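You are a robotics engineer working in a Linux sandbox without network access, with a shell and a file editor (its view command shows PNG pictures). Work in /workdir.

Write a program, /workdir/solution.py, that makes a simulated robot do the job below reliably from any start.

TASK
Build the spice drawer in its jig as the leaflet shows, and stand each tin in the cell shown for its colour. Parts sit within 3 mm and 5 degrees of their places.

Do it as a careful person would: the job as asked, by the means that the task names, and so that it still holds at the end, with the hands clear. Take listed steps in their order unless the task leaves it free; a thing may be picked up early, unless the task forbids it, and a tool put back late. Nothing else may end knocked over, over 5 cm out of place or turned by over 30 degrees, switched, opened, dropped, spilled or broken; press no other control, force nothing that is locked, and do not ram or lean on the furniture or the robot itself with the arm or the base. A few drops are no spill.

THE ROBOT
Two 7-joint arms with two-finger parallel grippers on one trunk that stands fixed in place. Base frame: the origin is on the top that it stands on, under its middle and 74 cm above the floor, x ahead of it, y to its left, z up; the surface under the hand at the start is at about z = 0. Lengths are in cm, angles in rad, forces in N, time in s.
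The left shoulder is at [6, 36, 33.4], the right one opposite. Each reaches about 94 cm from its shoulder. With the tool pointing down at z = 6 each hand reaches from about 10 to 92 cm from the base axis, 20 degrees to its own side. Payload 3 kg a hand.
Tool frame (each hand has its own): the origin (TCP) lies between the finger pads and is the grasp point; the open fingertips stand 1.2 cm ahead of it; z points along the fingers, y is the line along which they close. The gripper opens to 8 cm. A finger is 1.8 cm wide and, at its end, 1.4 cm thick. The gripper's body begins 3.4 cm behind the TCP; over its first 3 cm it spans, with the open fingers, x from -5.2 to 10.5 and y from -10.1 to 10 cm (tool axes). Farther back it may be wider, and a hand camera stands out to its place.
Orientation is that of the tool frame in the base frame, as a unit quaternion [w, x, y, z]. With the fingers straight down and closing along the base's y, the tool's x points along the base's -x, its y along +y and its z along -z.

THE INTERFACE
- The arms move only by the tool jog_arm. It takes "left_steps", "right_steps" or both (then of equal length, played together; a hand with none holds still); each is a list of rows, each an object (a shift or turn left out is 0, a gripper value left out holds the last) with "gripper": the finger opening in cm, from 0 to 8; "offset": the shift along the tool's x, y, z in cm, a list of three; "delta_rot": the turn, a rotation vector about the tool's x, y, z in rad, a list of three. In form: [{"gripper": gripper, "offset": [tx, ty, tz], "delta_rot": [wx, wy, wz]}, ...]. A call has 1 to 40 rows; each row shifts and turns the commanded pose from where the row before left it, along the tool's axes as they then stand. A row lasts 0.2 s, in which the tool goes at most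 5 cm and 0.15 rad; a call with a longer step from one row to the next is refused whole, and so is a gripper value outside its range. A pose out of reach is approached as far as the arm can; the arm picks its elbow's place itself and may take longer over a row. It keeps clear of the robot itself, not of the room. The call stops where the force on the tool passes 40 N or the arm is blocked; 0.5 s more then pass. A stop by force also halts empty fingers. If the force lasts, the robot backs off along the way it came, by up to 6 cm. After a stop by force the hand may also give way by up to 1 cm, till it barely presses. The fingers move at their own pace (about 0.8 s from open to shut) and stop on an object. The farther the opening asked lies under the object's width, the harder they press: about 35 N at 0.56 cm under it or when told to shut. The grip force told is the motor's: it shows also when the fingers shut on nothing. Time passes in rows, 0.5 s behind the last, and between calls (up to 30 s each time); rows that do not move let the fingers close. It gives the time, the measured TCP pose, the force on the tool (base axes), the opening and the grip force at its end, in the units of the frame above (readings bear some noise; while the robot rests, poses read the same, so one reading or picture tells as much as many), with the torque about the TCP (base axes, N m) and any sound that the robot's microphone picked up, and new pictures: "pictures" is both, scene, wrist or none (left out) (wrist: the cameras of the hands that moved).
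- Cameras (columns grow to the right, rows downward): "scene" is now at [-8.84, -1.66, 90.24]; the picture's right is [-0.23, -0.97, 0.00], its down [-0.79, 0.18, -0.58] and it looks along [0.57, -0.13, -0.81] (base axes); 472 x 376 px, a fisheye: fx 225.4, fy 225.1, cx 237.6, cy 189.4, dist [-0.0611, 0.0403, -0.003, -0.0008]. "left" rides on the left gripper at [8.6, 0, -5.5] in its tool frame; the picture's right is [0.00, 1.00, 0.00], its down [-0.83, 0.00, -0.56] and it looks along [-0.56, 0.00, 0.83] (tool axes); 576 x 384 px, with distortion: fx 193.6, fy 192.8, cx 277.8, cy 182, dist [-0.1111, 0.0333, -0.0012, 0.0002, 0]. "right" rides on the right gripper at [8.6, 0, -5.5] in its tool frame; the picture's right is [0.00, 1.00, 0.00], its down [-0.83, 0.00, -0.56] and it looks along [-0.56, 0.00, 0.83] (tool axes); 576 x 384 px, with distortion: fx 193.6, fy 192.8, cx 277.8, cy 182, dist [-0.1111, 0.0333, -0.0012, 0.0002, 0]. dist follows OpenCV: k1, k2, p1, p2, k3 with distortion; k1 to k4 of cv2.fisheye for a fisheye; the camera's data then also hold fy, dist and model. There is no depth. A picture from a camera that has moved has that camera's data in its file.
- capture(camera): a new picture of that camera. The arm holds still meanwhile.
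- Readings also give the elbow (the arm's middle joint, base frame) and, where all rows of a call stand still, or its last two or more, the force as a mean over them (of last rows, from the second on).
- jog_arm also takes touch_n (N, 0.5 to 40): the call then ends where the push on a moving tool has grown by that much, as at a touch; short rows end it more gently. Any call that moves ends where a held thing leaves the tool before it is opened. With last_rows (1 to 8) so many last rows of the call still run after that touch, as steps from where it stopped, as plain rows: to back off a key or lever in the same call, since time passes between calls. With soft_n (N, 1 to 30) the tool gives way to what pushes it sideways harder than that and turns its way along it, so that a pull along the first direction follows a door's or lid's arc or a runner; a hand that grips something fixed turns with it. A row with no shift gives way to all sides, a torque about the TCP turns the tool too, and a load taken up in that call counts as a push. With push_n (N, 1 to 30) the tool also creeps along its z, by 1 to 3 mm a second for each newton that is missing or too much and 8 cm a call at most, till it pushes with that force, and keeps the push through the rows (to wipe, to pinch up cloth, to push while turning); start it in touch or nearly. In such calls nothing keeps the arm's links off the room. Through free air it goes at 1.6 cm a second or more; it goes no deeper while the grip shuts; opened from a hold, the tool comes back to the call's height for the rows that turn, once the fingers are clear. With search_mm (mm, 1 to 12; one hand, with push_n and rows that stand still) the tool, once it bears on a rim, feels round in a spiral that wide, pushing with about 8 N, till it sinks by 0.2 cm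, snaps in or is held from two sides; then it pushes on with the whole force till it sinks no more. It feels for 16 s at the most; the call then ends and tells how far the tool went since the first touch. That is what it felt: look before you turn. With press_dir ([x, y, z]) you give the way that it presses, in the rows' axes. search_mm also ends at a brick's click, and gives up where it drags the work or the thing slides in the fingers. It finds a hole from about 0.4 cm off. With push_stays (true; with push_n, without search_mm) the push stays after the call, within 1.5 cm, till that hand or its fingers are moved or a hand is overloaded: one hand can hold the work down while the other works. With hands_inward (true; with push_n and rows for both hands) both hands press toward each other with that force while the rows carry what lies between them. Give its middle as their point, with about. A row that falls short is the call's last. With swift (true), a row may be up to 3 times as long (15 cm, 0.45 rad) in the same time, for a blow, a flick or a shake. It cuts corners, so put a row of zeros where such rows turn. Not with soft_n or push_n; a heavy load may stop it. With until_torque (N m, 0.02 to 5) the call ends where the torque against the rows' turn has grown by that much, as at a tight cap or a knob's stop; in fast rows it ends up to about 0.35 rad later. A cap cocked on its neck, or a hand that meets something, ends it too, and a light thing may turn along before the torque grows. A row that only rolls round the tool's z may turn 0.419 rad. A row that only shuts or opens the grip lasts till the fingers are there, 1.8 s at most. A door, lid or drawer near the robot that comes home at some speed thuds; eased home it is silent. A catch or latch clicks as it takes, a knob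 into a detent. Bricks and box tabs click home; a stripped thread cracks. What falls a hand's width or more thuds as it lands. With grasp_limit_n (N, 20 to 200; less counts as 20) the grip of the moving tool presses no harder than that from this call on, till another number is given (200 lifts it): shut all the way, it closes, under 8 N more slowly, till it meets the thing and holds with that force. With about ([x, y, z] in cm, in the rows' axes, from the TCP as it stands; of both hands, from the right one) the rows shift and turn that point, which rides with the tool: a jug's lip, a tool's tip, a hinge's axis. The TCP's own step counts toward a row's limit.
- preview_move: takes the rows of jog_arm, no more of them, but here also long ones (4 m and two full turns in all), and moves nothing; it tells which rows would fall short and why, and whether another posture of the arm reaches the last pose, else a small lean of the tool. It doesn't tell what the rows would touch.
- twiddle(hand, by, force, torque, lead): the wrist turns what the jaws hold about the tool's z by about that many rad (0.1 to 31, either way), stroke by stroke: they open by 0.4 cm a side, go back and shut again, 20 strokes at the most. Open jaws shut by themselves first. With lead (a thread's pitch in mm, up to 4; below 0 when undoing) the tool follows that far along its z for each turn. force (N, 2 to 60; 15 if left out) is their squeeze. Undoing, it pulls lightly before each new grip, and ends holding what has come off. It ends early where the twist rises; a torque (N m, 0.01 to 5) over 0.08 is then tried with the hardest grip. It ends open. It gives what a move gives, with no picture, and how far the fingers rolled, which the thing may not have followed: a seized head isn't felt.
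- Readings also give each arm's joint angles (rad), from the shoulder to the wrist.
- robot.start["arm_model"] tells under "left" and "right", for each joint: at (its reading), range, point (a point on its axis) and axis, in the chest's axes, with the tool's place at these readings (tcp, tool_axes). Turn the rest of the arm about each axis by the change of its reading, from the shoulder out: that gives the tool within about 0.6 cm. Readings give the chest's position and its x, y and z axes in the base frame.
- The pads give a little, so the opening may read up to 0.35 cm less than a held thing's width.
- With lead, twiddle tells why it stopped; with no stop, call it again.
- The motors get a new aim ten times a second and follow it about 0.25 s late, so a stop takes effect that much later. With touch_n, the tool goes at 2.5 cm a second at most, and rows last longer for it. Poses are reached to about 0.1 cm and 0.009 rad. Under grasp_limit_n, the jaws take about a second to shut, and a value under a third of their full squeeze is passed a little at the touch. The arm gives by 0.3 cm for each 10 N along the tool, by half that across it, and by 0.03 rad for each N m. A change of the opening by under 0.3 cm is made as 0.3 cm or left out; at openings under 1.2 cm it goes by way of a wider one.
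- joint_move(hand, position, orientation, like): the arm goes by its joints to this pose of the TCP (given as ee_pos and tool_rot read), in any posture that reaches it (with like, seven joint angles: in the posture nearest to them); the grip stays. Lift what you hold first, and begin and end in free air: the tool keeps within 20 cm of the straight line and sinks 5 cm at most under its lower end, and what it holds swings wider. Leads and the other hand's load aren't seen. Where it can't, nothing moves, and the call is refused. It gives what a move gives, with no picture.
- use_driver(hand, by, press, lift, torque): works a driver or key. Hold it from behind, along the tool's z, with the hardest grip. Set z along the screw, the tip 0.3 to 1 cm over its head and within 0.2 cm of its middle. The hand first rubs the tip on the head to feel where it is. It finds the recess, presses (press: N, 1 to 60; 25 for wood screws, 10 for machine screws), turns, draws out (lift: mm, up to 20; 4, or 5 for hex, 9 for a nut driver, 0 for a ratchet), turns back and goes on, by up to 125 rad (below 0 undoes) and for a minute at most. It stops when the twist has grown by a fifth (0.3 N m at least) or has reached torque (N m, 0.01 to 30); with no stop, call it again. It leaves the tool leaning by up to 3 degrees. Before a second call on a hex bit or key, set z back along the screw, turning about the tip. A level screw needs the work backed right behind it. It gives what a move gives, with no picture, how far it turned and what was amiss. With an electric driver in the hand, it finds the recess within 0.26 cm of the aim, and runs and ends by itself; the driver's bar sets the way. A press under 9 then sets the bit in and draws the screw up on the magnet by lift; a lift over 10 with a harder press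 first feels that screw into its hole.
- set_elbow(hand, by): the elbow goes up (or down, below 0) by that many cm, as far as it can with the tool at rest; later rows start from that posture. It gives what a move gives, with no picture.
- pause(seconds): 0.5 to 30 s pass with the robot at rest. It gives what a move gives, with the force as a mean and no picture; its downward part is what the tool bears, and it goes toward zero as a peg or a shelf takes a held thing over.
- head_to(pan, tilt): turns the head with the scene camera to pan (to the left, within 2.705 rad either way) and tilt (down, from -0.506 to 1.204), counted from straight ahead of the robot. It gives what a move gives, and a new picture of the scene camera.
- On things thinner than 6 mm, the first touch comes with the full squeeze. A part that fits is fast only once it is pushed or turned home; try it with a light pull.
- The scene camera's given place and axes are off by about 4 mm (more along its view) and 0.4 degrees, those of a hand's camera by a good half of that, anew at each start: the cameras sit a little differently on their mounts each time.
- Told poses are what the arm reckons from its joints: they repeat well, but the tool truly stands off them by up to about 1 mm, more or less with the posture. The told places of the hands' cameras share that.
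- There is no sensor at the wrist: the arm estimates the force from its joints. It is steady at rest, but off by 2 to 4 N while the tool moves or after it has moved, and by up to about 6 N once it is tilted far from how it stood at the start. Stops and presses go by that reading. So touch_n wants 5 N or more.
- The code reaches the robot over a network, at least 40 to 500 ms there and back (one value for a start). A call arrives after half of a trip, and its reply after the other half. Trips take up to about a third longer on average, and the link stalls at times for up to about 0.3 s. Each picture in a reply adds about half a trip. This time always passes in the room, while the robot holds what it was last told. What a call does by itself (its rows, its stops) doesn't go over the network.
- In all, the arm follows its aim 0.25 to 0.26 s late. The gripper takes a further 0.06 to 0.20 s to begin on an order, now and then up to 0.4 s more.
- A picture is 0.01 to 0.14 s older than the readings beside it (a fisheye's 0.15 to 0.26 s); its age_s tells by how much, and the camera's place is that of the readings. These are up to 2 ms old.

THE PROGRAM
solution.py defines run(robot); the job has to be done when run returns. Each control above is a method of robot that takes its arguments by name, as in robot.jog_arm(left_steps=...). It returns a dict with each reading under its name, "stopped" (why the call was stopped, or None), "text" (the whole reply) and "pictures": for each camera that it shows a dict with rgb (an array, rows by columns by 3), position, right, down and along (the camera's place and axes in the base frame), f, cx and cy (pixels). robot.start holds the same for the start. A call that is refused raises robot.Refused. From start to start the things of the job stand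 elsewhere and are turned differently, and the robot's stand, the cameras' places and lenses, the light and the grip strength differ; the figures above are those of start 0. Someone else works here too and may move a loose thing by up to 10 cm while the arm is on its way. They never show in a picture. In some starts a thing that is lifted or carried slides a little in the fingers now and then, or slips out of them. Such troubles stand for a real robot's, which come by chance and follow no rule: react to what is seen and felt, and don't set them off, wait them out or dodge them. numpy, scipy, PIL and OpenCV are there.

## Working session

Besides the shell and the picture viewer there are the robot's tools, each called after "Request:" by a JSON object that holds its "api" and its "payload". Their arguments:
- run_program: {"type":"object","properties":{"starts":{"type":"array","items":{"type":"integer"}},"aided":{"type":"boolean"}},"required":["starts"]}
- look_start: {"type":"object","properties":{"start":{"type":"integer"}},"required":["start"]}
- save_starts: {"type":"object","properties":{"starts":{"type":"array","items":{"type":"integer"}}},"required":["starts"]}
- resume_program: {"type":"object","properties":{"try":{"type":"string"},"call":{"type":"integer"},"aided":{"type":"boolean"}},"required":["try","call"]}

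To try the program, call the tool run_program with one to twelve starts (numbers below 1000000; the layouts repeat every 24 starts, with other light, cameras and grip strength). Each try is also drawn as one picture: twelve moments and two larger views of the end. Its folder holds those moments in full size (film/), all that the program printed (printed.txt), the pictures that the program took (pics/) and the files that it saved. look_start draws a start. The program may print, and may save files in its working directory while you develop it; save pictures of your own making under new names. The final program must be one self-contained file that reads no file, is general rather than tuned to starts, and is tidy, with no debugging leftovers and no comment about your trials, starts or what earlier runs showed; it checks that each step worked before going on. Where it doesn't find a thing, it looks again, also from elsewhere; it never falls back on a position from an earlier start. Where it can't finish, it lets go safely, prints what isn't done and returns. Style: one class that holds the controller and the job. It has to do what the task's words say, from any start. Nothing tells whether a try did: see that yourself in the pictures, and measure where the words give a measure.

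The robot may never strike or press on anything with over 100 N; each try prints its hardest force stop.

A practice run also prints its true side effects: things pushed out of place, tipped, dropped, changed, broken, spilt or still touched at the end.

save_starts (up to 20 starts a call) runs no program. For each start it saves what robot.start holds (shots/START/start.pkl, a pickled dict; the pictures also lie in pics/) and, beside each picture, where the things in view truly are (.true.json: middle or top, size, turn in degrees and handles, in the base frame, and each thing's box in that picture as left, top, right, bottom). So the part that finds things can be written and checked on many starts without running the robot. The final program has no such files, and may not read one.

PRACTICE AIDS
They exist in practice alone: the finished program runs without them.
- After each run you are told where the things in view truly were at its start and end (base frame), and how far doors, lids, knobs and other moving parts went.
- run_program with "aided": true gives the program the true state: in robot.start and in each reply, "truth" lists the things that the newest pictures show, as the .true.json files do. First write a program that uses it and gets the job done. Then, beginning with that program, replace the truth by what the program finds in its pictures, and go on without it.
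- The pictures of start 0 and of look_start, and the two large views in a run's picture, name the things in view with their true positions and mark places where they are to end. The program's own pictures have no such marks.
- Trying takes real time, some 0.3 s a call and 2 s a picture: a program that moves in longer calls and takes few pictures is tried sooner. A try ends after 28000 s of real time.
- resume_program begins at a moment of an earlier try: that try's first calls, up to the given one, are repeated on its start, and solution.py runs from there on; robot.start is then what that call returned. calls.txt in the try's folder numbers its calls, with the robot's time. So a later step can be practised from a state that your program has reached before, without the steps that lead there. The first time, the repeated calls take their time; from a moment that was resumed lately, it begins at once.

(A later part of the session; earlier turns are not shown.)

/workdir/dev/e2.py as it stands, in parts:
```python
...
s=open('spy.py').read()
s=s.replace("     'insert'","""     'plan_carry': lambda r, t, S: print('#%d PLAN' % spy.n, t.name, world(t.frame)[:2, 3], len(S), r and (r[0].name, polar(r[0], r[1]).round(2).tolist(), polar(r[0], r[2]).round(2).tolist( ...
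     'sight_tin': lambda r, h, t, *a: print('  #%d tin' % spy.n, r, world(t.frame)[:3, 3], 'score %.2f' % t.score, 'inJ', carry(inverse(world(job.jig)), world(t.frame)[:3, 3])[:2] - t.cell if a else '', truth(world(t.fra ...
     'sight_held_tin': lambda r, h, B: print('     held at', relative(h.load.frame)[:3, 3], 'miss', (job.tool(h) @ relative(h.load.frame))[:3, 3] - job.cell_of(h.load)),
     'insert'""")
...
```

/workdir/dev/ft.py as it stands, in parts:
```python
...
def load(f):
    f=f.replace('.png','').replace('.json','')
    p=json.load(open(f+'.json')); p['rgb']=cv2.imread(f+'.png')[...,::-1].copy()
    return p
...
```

View /workdir/tmp/m.png

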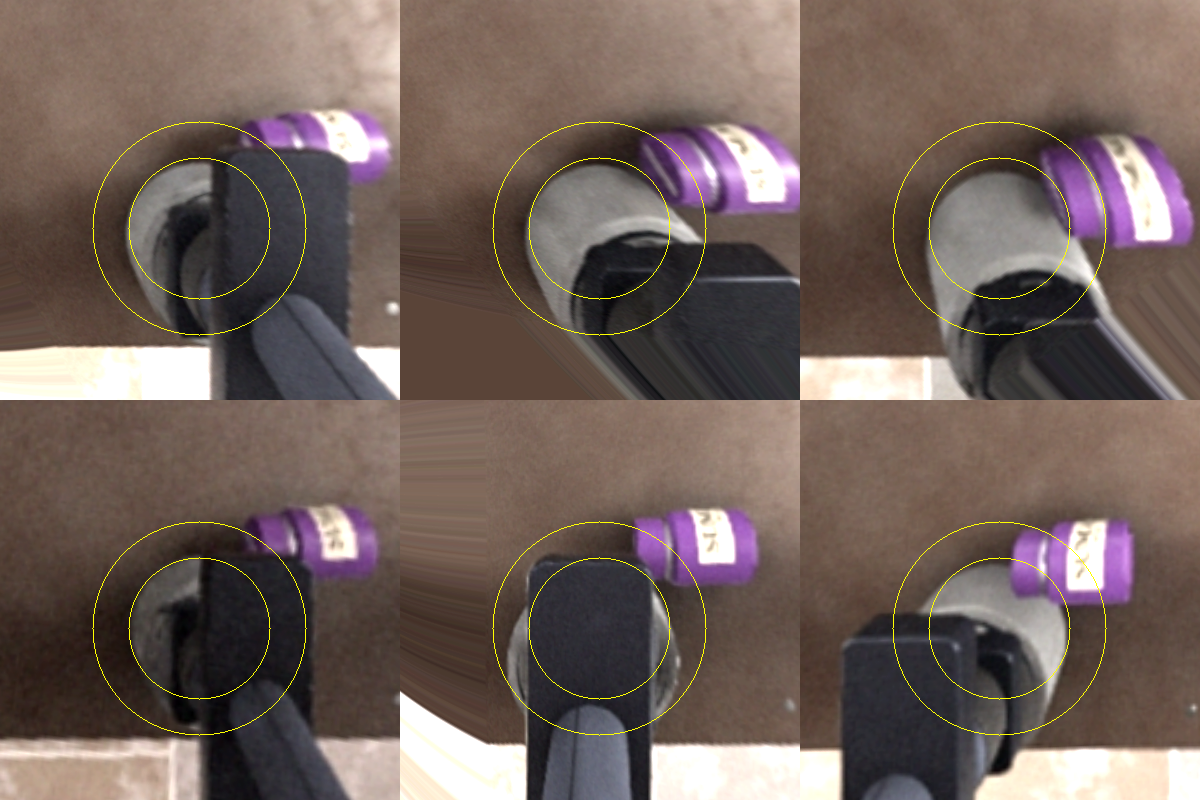

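```bash
cd /workdir && sed -n '/^def sees/,$p' src/b_vision.py; sed -n '14,40p' src/e_leaflet.py; cat dev/ed.py
```

```text
def sees(view, points):
    seen, eye = in_picture(view, project(view, points)), eye_of(view)
    for body in view.bodies + view.screens:
        seen[seen] = meets(body, eye, points[seen]) >= 1
    return seen


def edge_normals(view, points, axes):
    """Where edge points lie in the picture, and the direction across the edge there."""
    pixels = project(view, points)
    along = project(view, points + 0.01 * axes) - pixels
    along /= np.linalg.norm(along, axis=-1, keepdims=True) + 1e-12
    return pixels, along[..., ::-1] * [1, -1]


def visible_edges(view, gap=2.5, pitch=5):
    """For each body the edge points in sight that no like edge runs close to: points, directions, line numbers."""
    found = []
    for body in view.bodies:
        T = world(body)
        points, axes = carry(T, body.shape.points), body.shape.axes @ T[:3, :3].T
        rays = points - eye_of(view)
        broadside = np.abs((rays * axes).sum(1)) < 0.96 * np.linalg.norm(rays, axis=1)
        index = np.flatnonzero(sees(view, points) & broadside)
        found.append((index, *edge_normals(view, points[index], axes[index])))
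    pixels, normals = (np.concatenate([f[i] for f in found]) for i in (1, 2))
    i, j = cKDTree(pixels).query_pairs(gap + 2.5, output_type='ndarray').T
    apart = np.abs(((pixels[j] - pixels[i]) * normals[i]).sum(1))
    close = (apart > 0.7) & (apart < gap) & (np.abs((normals[i] * normals[j]).sum(1)) > 0.9)
    alone = ~np.isin(np.arange(len(pixels)), np.r_[i[close], j[close]])
    edges = []
    for body, (index, pixels, _) in zip(view.bodies, found):
        keep, alone = alone[:len(index)], alone[len(index):]
        cells = np.c_[body.shape.lines[index], pixels // pitch][keep]
        index = index[keep][np.unique(cells, axis=0, return_index=True)[1]]
        edges.append((body.shape.points[index], body.shape.axes[index], body.shape.lines[index]))
    return edges


def snap(view, pixels, normals, reach):
    """The offset along each normal to the likeliest colour step, and how far to trust it (0 to 1)."""
    steps = np.arange(-reach - 3, reach + 3.01, 0.5)
    normals = normals[:, None, None]
    across = pixels[:, None, None] + normals * steps[:, None, None]
    strip = sample(view.rgb, across + normals[..., ::-1] * [1, -1] * np.array([[-1.5], [0], [1.5]])).mean(2)
    slope = 2 * np.linalg.norm(gaussian_filter1d(strip, 1.6, axis=1, order=1, mode='nearest'), axis=-1)
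    clear = slope / (0.025 * strip.mean((1, 2)) + 1.5)[:, None]
    peak = (slope >= np.roll(slope, 1, 1)) & (slope >= np.roll(slope, -1, 1)) & (np.abs(steps) <= reach)
    best = (peak * np.sqrt(clear) * np.exp(-(steps / reach) ** 2)).argmax(1).clip(1, len(steps) - 2)
    row = np.arange(len(pixels))
    before, top, after = (slope[row, best + k] for k in (-1, 0, 1))
    offset = steps[best] + 0.25 * ((after - before) / np.maximum(2 * top - before - after, 1e-6)).clip(-1, 1)
    return offset, peak[row, best] * ((clear[row, best] - 0.6) / 2).clip(0, 1)


def slopes_of(view, blur):
    """The picture's colour gradients, in units of what just shows as an edge."""
    image = cv2.GaussianBlur(view.rgb, (0, 0), blur)
    unit = (0.025 * cv2.GaussianBlur(image.mean(-1), (0, 0), 3) + 1.5)[..., None] * 8 / max(blur, 1)
    return [cv2.Sobel(image, cv2.CV_32F, a, 1 - a) / unit for a in (1, 0)]


def support(view, points, axes, slopes):
    """For each edge point whether the picture shows an edge there that runs its way (1) or across it (-1)."""
    pixels, normals = edge_normals(view, points, axes)
    du, dv = (sample(s, pixels) for s in slopes)
    across = np.linalg.norm(du * normals[..., :1] + dv * normals[..., 1:], axis=-1)
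    along = np.linalg.norm(du * normals[..., 1:] - dv * normals[..., :1], axis=-1)
    return in_picture(view, pixels) * (across - along) / (np.hypot(across, along) + 1)


def grid(*ranges):
    return np.stack(np.meshgrid(*ranges, indexing='ij'), -1).reshape(-1, len(ranges)).astype(float)


def span(half, step):
    return np.arange(-round(half / step), round(half / step) + 1) * step


def search(views, body, offsets, blur=1.3, handle=None, sigma=1000.0):
    """Move the body, by its own frame or one that carries it, by that one of the offsets (shift, turn) at which its
    edges show best. Offsets beyond sigma need clear evidence."""
    handle = handle or body
    T, turns = world(handle), Rotation.from_rotvec(offsets[:, 3:]).as_matrix().transpose(0, 2, 1)
    inner, total = inverse(T) @ world(body), -0.4 * np.log1p(((offsets / sigma) ** 2).sum(1))
    for view in views:
        points, axes, lines = next(e for b, e in zip(view.bodies, visible_edges(view, 1, 7)) if b is body)
        points, axes, slopes = carry(inner, points), axes @ inner[:3, :3].T, slopes_of(view, blur)
        for part in np.array_split(np.arange(len(offsets)), 1 + len(offsets) * len(points) // 300000):
            total[part] += support(view, carry(T, points @ turns[part] + offsets[part, None, :3]),
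                                   axes @ turns[part] @ T[:3, :3].T, slopes) @ np.bincount(lines)[lines] ** -0.5
    best = offsets[total.argmax()]
    rebase(handle)
    handle.local = handle.local @ pose(best[:3], best[3:])
    return total.max()


def fit(views, plays, reaches=(4, 3, 2)):
    """Adjust the plays till the bodies' edges lie on those in the views. Leaves each body's share of found edges."""
    plays = list({id(play): play for play in plays}.values())
    slots = {id(play): slice(6 * k, 6 * k + 6) for k, play in enumerate(plays)}
    prior = np.concatenate([np.maximum(play.sigma, 1e-6) for play in plays]) ** -2.0
    for reach in reaches:
        matches = []
        for view in views:
            for body, (points, axes, lines) in zip(view.bodies, visible_edges(view)):
                body.hits = []
                if len(points):
                    T = world(body)
                    pixels, normals = edge_normals(view, carry(T, points), axes @ T[:3, :3].T)
                    offset, trust = snap(view, pixels, normals, reach)
                    crowd = 1 + np.bincount(lines)[lines] / 6
                    matches.append((view, body, points, pixels + normals * offset[:, None], normals, trust, crowd))
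        for last in (False, False, True):
            H, g = np.diag(prior), -prior * np.concatenate([play.off for play in plays])
            for view, body, points, goals, normals, trust, crowd in matches:
                points = carry(world(body), points)
                pixels = project(view, points)
                miss = ((goals - pixels) * normals).sum(1)
                rate = ((project(view, points + 0.001 * np.eye(3)[:, None]) - pixels) * normals).sum(-1).T / 0.001
                J = np.zeros((len(points), len(prior)))
                for sign, frames in ((1, chain(body)), (-1, chain(view.camera))):
                    for frame in (f for f in frames if id(f.play) in slots):
                        T = world(frame)
                        J[:, slots[id(frame.play)]] += sign * np.c_[
                            rate @ T[:3, :3] @ pose(turn=-frame.play.off[3:])[:3, :3],
                            np.cross(points - T[:3, 3], rate) @ T[:3, :3]]
                weight = 2 * trust / crowd / (1 + (miss / (0.35 * reach)) ** 2)
                H += J.T @ (J * weight[:, None])
                g += J.T @ (weight * miss)
                if last:
                    body.hits.extend((np.abs(miss) < 1.2) & (trust > 0.15))
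            step = np.linalg.solve(H, g)
            for play in plays:
                play.off += step[slots[id(play)]]
    spread = np.sqrt(np.diag(np.linalg.inv(H)))
    for play in plays:
        play.error = spread[slots[id(play)]]


def found_share(*bodies):
    hits = [hit for body in bodies for hit in body.hits]
    return sum(hits) / max(len(hits), 15)


def edge_merit(views):
    """How well the edges of the views' bodies show, from 0 to 1."""
    shown = []
    for view in views:
        for body, (points, axes, _) in zip(view.bodies, visible_edges(view, 1, 3)):
            if len(points):
                T = world(body)
                offset, trust = snap(view, *edge_normals(view, carry(T, points), axes @ T[:3, :3].T), 3)
                shown.extend(np.sqrt(trust) * np.exp(-offset ** 2))
    return sum(shown) / (len(shown) + 8 * len(views))
    discs = PANEL + [(0, 0.273 * y, 0.28 * (x - 8.4)) for x, y in CELLS]
    spots = grid([0], span(0.9, 0.06), span(1.1, 0.06))[:, None, None] + discs[:, None] + ring(0.3, 0, range(6))[:, ::-1]
    colours = sample(view.rgb, project(view, carry(world(page), spots))).mean(2)
    logs = np.log(colours + 12)
    return colours[(logs - logs.mean(2, keepdims=True)).var(1).sum(1).argmax()]


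def tints(colours):
    """From the colours of some things in some views (nan if unseen): their tints, free of each view's cast."""
    logs = np.log(np.array(colours, float) + 12)
    casts = np.zeros((len(logs), 1, 3))
    for _ in range(10):
        own = np.nanmean(logs - casts, 0)
        casts = np.nanmean(logs - own, 1, keepdims=True)
    own -= own.mean(0)
    light = own.mean(1, keepdims=True)
    return np.c_[(own - light) / (np.std(own - light) + 0.01), 0.5 * light / (np.std(light) + 0.1)]
def sub(path,a,b,new):
    path='/workdir/src/'+path; s=open(path).read(); i=s.index(a); j=s.index(b,i+1) if b else len(s)
    open(path,'w').write(s[:i]+new+s[j:])
def rep(path,a,b):
    path='/workdir/src/'+path; s=open(path).read(); assert a in s,a; open(path,'w').write(s.replace(a,b))
```

```bash
cd /workdir && ls dev | tr '\n' ' '; echo; ls tmp | tr '\n' ' '; echo; cat dev/rp.py; df -h . | tail -1
```

```text
c1.py chaos.py chaos_b.py chaos_t.py collect.py cover.py drops.py e1.py e2.py e3.py e4.py e5.py e6.py e7.py e8.py e9.py ed.py f1.py f2.py f3.py f4.py f5.py f6.py fk.py ft.py g1.py g2.py g3.py g4.py gather.py griptest.py h1.py h2.py h3.py h4.py k1.py k2.py k3.py k4.py k5.py k6.py k7.py k8.py k9.py kin.py lg.py lib.py m1.py m2.py m3.py m4.py m5.py m6.py m7.py mont.py mv.py n1.py n2.py n3.py n4.py n5.py o1.py o2.py old_fallen.py oracle.py p1.py p2.py p3.py plot.py q1.py q10.py q11.py q2.py q3.py q4.py q5.py q6.py q7.py q8.py q9.py r1.py rp.py s1.py selfie.py sh.py sites.py snap.py spikes.py spy.py t0.py tins_only.py tq.sh tr.py tt.sh tv.sh viz.py x1.py x2.py y1.py y2.py z1.py 
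C_025_24.0.pkl C_025_24.1.pkl C_025_24.2.pkl C_025_24.3.pkl C_025_24.4.pkl C_025_25.0.pkl C_025_25.1.pkl C_025_25.2.pkl C_025_25.3.pkl C_025_25.4.pkl C_025_26.0.pkl C_025_26.1.pkl C_025_26.2.pkl C_025_26.3.pkl C_025_26.4.pkl C_025_27.0.pkl C_025_27.1.pkl C_025_27.2.pkl C_025_27.3.pkl C_025_27.4.pkl C_025_30.0.pkl C_025_30.1.pkl C_025_30.2.pkl C_025_30.3.pkl C_025_30.4.pkl C_025_31.0.pkl C_025_31.1.pkl C_025_31.2.pkl C_025_31.3.pkl C_025_31.4.pkl C_025_33.0.pkl C_025_33.1.pkl C_025_33.2.pkl C_025_33.3.pkl C_025_34.0.pkl C_025_34.1.pkl C_025_34.2.pkl C_025_34.3.pkl C_025_34.4.pkl C_025_36.0.pkl C_025_36.1.pkl C_025_36.2.pkl C_025_36.3.pkl C_025_36.4.pkl C_025_38.0.pkl C_025_38.1.pkl C_025_38.2.pkl C_025_38.3.pkl C_025_38.4.pkl C_025_44.0.pkl C_025_44.1.pkl C_025_44.2.pkl C_025_44.3.pkl C_025_44.4.pkl L_025_24.0.pkl L_025_24.1.pkl L_025_25.0.pkl L_025_25.1.pkl L_025_26.0.pkl L_025_26.1.pkl L_025_27.0.pkl L_025_27.1.pkl L_025_30.0.pkl L_025_30.1.pkl L_025_31.0.pkl L_025_31.1.pkl L_025_33.0.pkl L_025_34.0.pkl L_025_34.1.pkl L_025_36.0.pkl L_025_36.1.pkl L_025_38.0.pkl L_025_38.1.pkl L_025_44.0.pkl L_025_44.1.pkl a.png a.txt b.png b.txt col0.pkl col1.pkl col14.pkl col15.pkl col17.pkl col18.pkl col20.pkl col4.pkl col5.pkl col7.pkl col8.pkl col9.pkl cov1.pkl cov1.png cov2.pkl cov2.png found0.pkl found1.pkl g2.pkl g4.txt g4a.txt grips.pkl held_014_start0.pkl held_014_start6.pkl held_014_start8.pkl m.png m1.png m2.png m3.png m3_0.pkl m3_1.pkl m4.png m5_0.pkl m5_1.pkl m5_52.pkl o0 o1 own_025_24.2.pkl own_025_24.3.pkl own_025_24.4.pkl own_025_25.2.pkl own_025_25.3.pkl own_025_25.4.pkl own_025_26.2.pkl own_025_26.3.pkl own_025_26.4.pkl own_025_27.2.pkl own_025_27.3.pkl own_025_27.4.pkl own_025_30.2.pkl own_025_30.3.pkl own_025_30.4.pkl own_025_31.2.pkl own_025_31.3.pkl own_025_31.4.pkl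 own_025_33.1.pkl own_025_33.2.pkl own_025_33.3.pkl own_025_34.2.pkl own_025_34.3.pkl own_025_34.4.pkl own_025_36.2.pkl own_025_36.3.pkl own_025_36.4.pkl own_025_38.2.pkl own_025_38.3.pkl own_025_38.4.pkl own_025_44.2.pkl own_025_44.3.pkl own_025_44.4.pkl peaks.pkl ph16a.pkl ph16b.pkl ph17a.pkl ph17b.pkl ph18a.pkl ph18b.pkl sites.pkl src_016 src_ctx10 src_ctx6 src_ctx7 st_032_start74_393.pkl st_032_start74_400.pkl st_032_start76_1045.pkl st_032_start77_504.pkl st_032_start77_524.pkl st_032_start80_408.pkl st_032_start80_703.pkl st_034_start74_573.pkl st_034_start74_589.pkl st_034_start74_780.pkl st_034_start74_838.pkl st_034_start76_580.pkl st_034_start76_960.pkl st_034_start77_422.pkl st_034_start77_780.pkl ts_024_start1.pkl ts_024_start15.pkl ts_024_start17.pkl ts_024_start2.pkl ts_024_start8.pkl ts_024_start9.pkl 
"""offline replay: python -i rp.py RUN [stop_call]; replies are matched by order and kind"""
exec(open('/workdir/dev/ft.py').read())
exec(compile(open('/workdir/dev/spy.py').read(),'spy.py','exec'))
class Done(BaseException): pass
class Tape:
    class Refused(Exception): pass
    def __init__(s,run,stop=10**9):
        s.start,s.log=pickle.load(open(f'/workdir/runs/{run}/log.pkl','rb')); s.k=0; s.stop=stop
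    def __getattr__(s,name):
        def call(**kw):
            if s.k>=min(len(s.log),s.stop): raise Done()
            n,_,r=s.log[s.k]
            if n!=name:
                print('DIVERGED at',s.k+1,n,name); raise Done()
            s.k+=1
            if isinstance(r,str): raise s.Refused(r)
            for p in r.get('pictures',{}).values():
                if p['rgb'].ndim<3: p['rgb']=cv2.imdecode(p['rgb'],1)
            return r
        return call
FITS=[]
_fit=fit
def fit(views,plays,*a,**k):
    _fit(views,plays,*a,**k)
    if SNAP: FITS.append((SPY.n,[overlay(v,SNAP[0]) for v in views[-2:]]) if SPY.n>=SNAP[1] else (SPY.n,[]))
SNAP=None
def replay(name,stop=10**9,snap=None):
    global SPY,SNAP
    SNAP=snap; FITS.clear(); SPY=Spy(Tape(name,stop))
    try: run(SPY)
    except Done: pass
    return JOB
if sys.argv[0].endswith('rp.py'):
    replay(sys.argv[1],int(sys.argv[2]) if len(sys.argv)>2 else 10**9)
/dev/vda        252G  9.2G   72G  12% /
```

```bash
cd /workdir && mkdir -p tmp/h && cat > dev/harvest.py <<'E'
"""harvest.py RUN... : replay with the run's own solution.py; pickle state, views and truth at each match_around"""
import sys, pickle, cv2, contextlib, io, numpy as np
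class Done(BaseException): pass
for run_ in sys.argv[1:]:
    G = {'__name__': 'sol'}; exec(compile(open(f'/workdir/runs/{run_}/solution.py').read(), 'solution.py', 'exec'), G)
    class Tape:
        class Refused(Exception): pass
        def __init__(s): s.start, s.log = pickle.load(open(f'/workdir/runs/{run_}/log.pkl', 'rb')); s.k = 0
        def __getattr__(s, name):
            def call(**kw):
                if s.k >= len(s.log): raise Done()
                n, _, r = s.log[s.k]
                if n != name: print(run_, 'DIVERGED at', s.k + 1, n, name, file=sys.stderr); raise Done()
                s.k += 1
                if isinstance(r, str): raise s.Refused(r)
                for p in r.get('pictures', {}).values():
                    if p['rgb'].ndim < 3: p['rgb'] = cv2.imdecode(p['rgb'], 1)
                return r
            return call
    look = G['Job'].look_around
    def look_around(job, point):
        views = look(job, point); f = sys._getframe(1); thing = f.f_locals.get('thing')
        state = {k: v for k, v in vars(job).items() if k != 'robot' and not callable(v)}
        keep = [v.rgb for v in views]
        for v in views: v.rgb = v.rgb.astype(np.uint8)
        truths = [r['truth'] for _, _, r in job.robot.log[-14:] if isinstance(r, dict) and 'truth' in r]
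        pickle.dump((state, views, thing and thing.name, point, truths), open(f'/workdir/tmp/h/{run_}_{job.robot.n}.pkl', 'wb'))
        for v, k in zip(views, keep): v.rgb = k
        return views
    G['Job'].look_around = look_around
    with contextlib.redirect_stdout(io.StringIO()):
        try: G['run'](G['Spy'](Tape()))
        except Done: pass
E
export OMP_NUM_THREADS=1 OPENBLAS_NUM_THREADS=1
nohup python dev/harvest.py 034_start74 034_start76 032_start73 032_start74 032_start75 032_start76 > tmp/o0 2>&1 &
nohup python dev/harvest.py 034_start77 034_start73 032_start80 032_start77 032_start78 032_start79 > tmp/o1 2>&1 &
sed -n 1,53p src/a_head.py; sed -n '1,/^def sees/p' src/b_vision.py
```

```text
"""Build the spice drawer in its jig and stand the tins in their cells. Lengths in cm, angles in rad."""
import re
from itertools import islice, product, takewhile
from types import SimpleNamespace as Record

import cv2
import numpy as np
from scipy.ndimage import gaussian_filter, gaussian_filter1d, maximum_filter
from scipy.optimize import linear_sum_assignment
from scipy.spatial import cKDTree
from scipy.spatial.transform import Rotation


# ---------------------------------------------------------------- poses (4 x 4 matrices)

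def pose(place=(0, 0, 0), turn=(0, 0, 0)):
    T = np.eye(4)
    T[:3, :3] = cv2.Rodrigues(np.array(turn, float))[0]
    T[:3, 3] = place
    return T


def inverse(T):
    S = np.eye(4)
    S[:3, :3] = T[:3, :3].T
    S[:3, 3] = -T[:3, :3].T @ T[:3, 3]
    return S


def carry(T, points):
    return np.asarray(points, float) @ T[:3, :3].T + T[:3, 3]


def turn_of(T):
    return Rotation.from_matrix(T[:3, :3]).as_rotvec()


def yaw_of(T):
    return float(np.arctan2(-T[0, 1], T[1, 1]))


def wrap(angle):
    return (angle + np.pi) % (2 * np.pi) - np.pi


def downward(place=(0, 0, 0), yaw=0.0, pitch=0.0, roll=0.0):
    """Tool pose with the fingers down. A positive pitch tips them away from the camera's side, a roll to the left."""
    return pose(place, (0, 0, yaw)) @ pose(turn=(roll, 0, 0)) @ pose(turn=(0, np.pi - pitch, 0))


def shifted(T, by):
    return pose(by) @ T


# ---------------------------------------------------------------- shapes, and frames that carry them

def within(points, boxes):
    p = points[..., None, :]
    return ((p > boxes[:, :, 0]) & (p < boxes[:, :, 1])).all(-1).any(-1)


def merged_blocks(full, planes):
    """A few boxes that cover the full cells of a grid."""
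    left, blocks = full.copy(), []
    while left.any():
        low = np.argwhere(left)[0]
        high = low + 1
        for a in range(3):
            while high[a] < full.shape[a] and full[tuple(map(slice, low, high + np.eye(3, dtype=int)[a]))].all():
                high[a] += 1
        left[tuple(map(slice, low, high))] = False
        blocks.append([(planes[a][low[a]], planes[a][high[a]]) for a in range(3)])
    return np.array(blocks)


def make_shape(solids, cuts=(), vague=(), spacing=0.2):
    """Boxes (x0, x1, y0, y1, z0, z1) less some cuts: the solid blocks, and points along the edges.

    Tiny edges, and those inside the vague boxes, are only roughly known and are left out."""
    solids, cuts, vague = (np.sort(np.array(b, float).reshape(-1, 3, 2)) for b in (solids, cuts, vague))
    planes = [np.unique(np.r_[solids, cuts][:, a].round(3)) for a in range(3)]
    centres = np.stack(np.meshgrid(*[(p[1:] + p[:-1]) / 2 for p in planes], indexing='ij'), -1)
    full = within(centres, solids) & ~within(centres, cuts)
    points, axes, lines = [], [], []
    for a in range(3):
        b, c = (a + 1) % 3, (a + 2) % 3
        cells = np.pad(full, 1).transpose(a, b, c)[1:-1]
        corner = cells[:, 1:, 1:] ^ cells[:, :-1, 1:] ^ cells[:, 1:, :-1] ^ cells[:, :-1, :-1]
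        for j, k in zip(*np.nonzero(corner.any(0))):
            for low, high in planes[a][np.flatnonzero(np.diff(np.r_[0, corner[:, j, k], 0]))].reshape(-1, 2):
                p = np.empty((max(3, int((high - low) / spacing) - 1), 3))
                p[:, a] = np.linspace(low, high, len(p) + 2)[1:-1]
                p[:, b], p[:, c] = planes[b][j], planes[c][k]
                p = p[~within(p, vague) & (high - low > 0.2)]
                points.append(p)
                axes.append(np.tile(np.eye(3)[a], (len(p), 1)))
                lines.append(np.full(len(p), len(lines)))
    points, axes, lines = map(np.concatenate, (points, axes, lines))
    return Record(blocks=merged_blocks(full, planes), points=points, axes=axes, lines=lines)


def crosswise(shape):
    """The shape without the edges that run along its x."""
    keep = np.abs(shape.axes[:, 0]) < 0.9
    return Record(blocks=shape.blocks, points=shape.points[keep], axes=shape.axes[keep], lines=shape.lines[keep])


def make_play(sigma=0.0):
    """How far a frame stands off its supposed pose (shift, turn), and how far it may."""
    return Record(off=np.zeros(6), sigma=np.zeros(6) + sigma)


def make_frame(local, parent=None, play=None, shape=None):
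    return Record(local=local, parent=parent, play=play or make_play(), shape=shape)


def relative(frame):
    return frame.local @ pose(frame.play.off[:3], frame.play.off[3:])


def world(frame):
    return world(frame.parent) @ relative(frame) if frame.parent else relative(frame)


def rebase(frame, sigma=None):
    """Take the frame's present pose as its supposed one."""
    frame.local, frame.play.off = relative(frame), np.zeros(6)
    if sigma is not None:
        frame.play.sigma = np.zeros(6) + sigma


def chain(frame):
    return [frame] + chain(frame.parent) if frame else []


def meets(body, eye, points):
    """On the way from the eye (0) to each point (1) and on: where the body is met."""
    back = inverse(world(body))
    eye = carry(back, eye)
    rates, first = 1 / ((carry(back, points) - eye).T.copy() + 1e-9), np.full(len(points), np.inf)
    for low, high in (body.shape.blocks + [0.01, -0.01] - eye[:, None]).transpose(0, 2, 1)[..., None]:
        a, b = low * rates, high * rates
        enter, leave = np.minimum(a, b).max(0), np.maximum(a, b).min(0)
        first = np.where((enter < leave) & (leave > 0) & (enter < first), enter, first)
    return first


# ---------------------------------------------------------------- pictures

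def told_pose(picture):
    T = pose(picture['position'])
    T[:3, :3] = Rotation.from_matrix(np.c_[picture['right'], picture['down'], picture['along']]).as_matrix()
    return T


def make_view(picture, camera, tool=None):
    """A picture with its camera's frame, the bodies to match in it, and the screens that only stand in the way."""
    return Record(rgb=picture['rgb'].astype(np.float32), camera=camera, tool=tool, bodies=[],
                  screens=[tool] if tool else [], fisheye=picture.get('model') == 'fisheye',
                  focal=np.array([picture['f'], picture.get('fy', picture['f'])]),
                  centre=np.array([picture['cx'], picture['cy']]), dist=np.array(picture['dist'], float))


def eye_of(view):
    return world(view.camera)[:3, 3]


def project(view, points):
    x, y, z = np.moveaxis(carry(inverse(world(view.camera)), points), -1, 0)
    if view.fisheye:
        r = np.hypot(x, y) + 1e-9
        angle = np.minimum(np.arctan2(r, z), 1.5)
        gain = angle * np.polyval(np.r_[view.dist[::-1], 1], angle ** 2) / r
        return np.stack([x * gain, y * gain], -1) * view.focal + view.centre
    k1, k2, p1, p2, k3 = view.dist
    z = np.maximum(z, 0.2 * np.hypot(x, y) + 1e-6)
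    x, y = x / z, y / z
    r2 = x * x + y * y
    gain = 1 + r2 * (k1 + r2 * (k2 + r2 * k3))
    return np.stack([x * gain + 2 * p1 * x * y + p2 * (r2 + 2 * x * x),
                     y * gain + 2 * p2 * x * y + p1 * (r2 + 2 * y * y)], -1) * view.focal + view.centre


def sample(image, pixels):
    """The image's values at an array of pixel places."""
    flat = pixels.reshape(-1, 2).astype(np.float32)
    grid = np.pad(flat, ((0, 1024 - len(flat) % 1024), (0, 0))).reshape(-1, 1024, 2)
    values = cv2.remap(image, grid, None, cv2.INTER_LINEAR, borderMode=cv2.BORDER_REPLICATE)
    return values.reshape(-1, image.shape[2])[:len(flat)].reshape(*pixels.shape[:-1], image.shape[2])


def in_picture(view, pixels):
    inside = ((pixels > 4) & (pixels < np.array(view.rgb.shape[1::-1]) - 5)).all(-1)
    if view.fisheye:
        inside &= np.linalg.norm((pixels - view.centre) / view.focal, axis=-1) < 0.98
    return inside


def sees(view, points):
```

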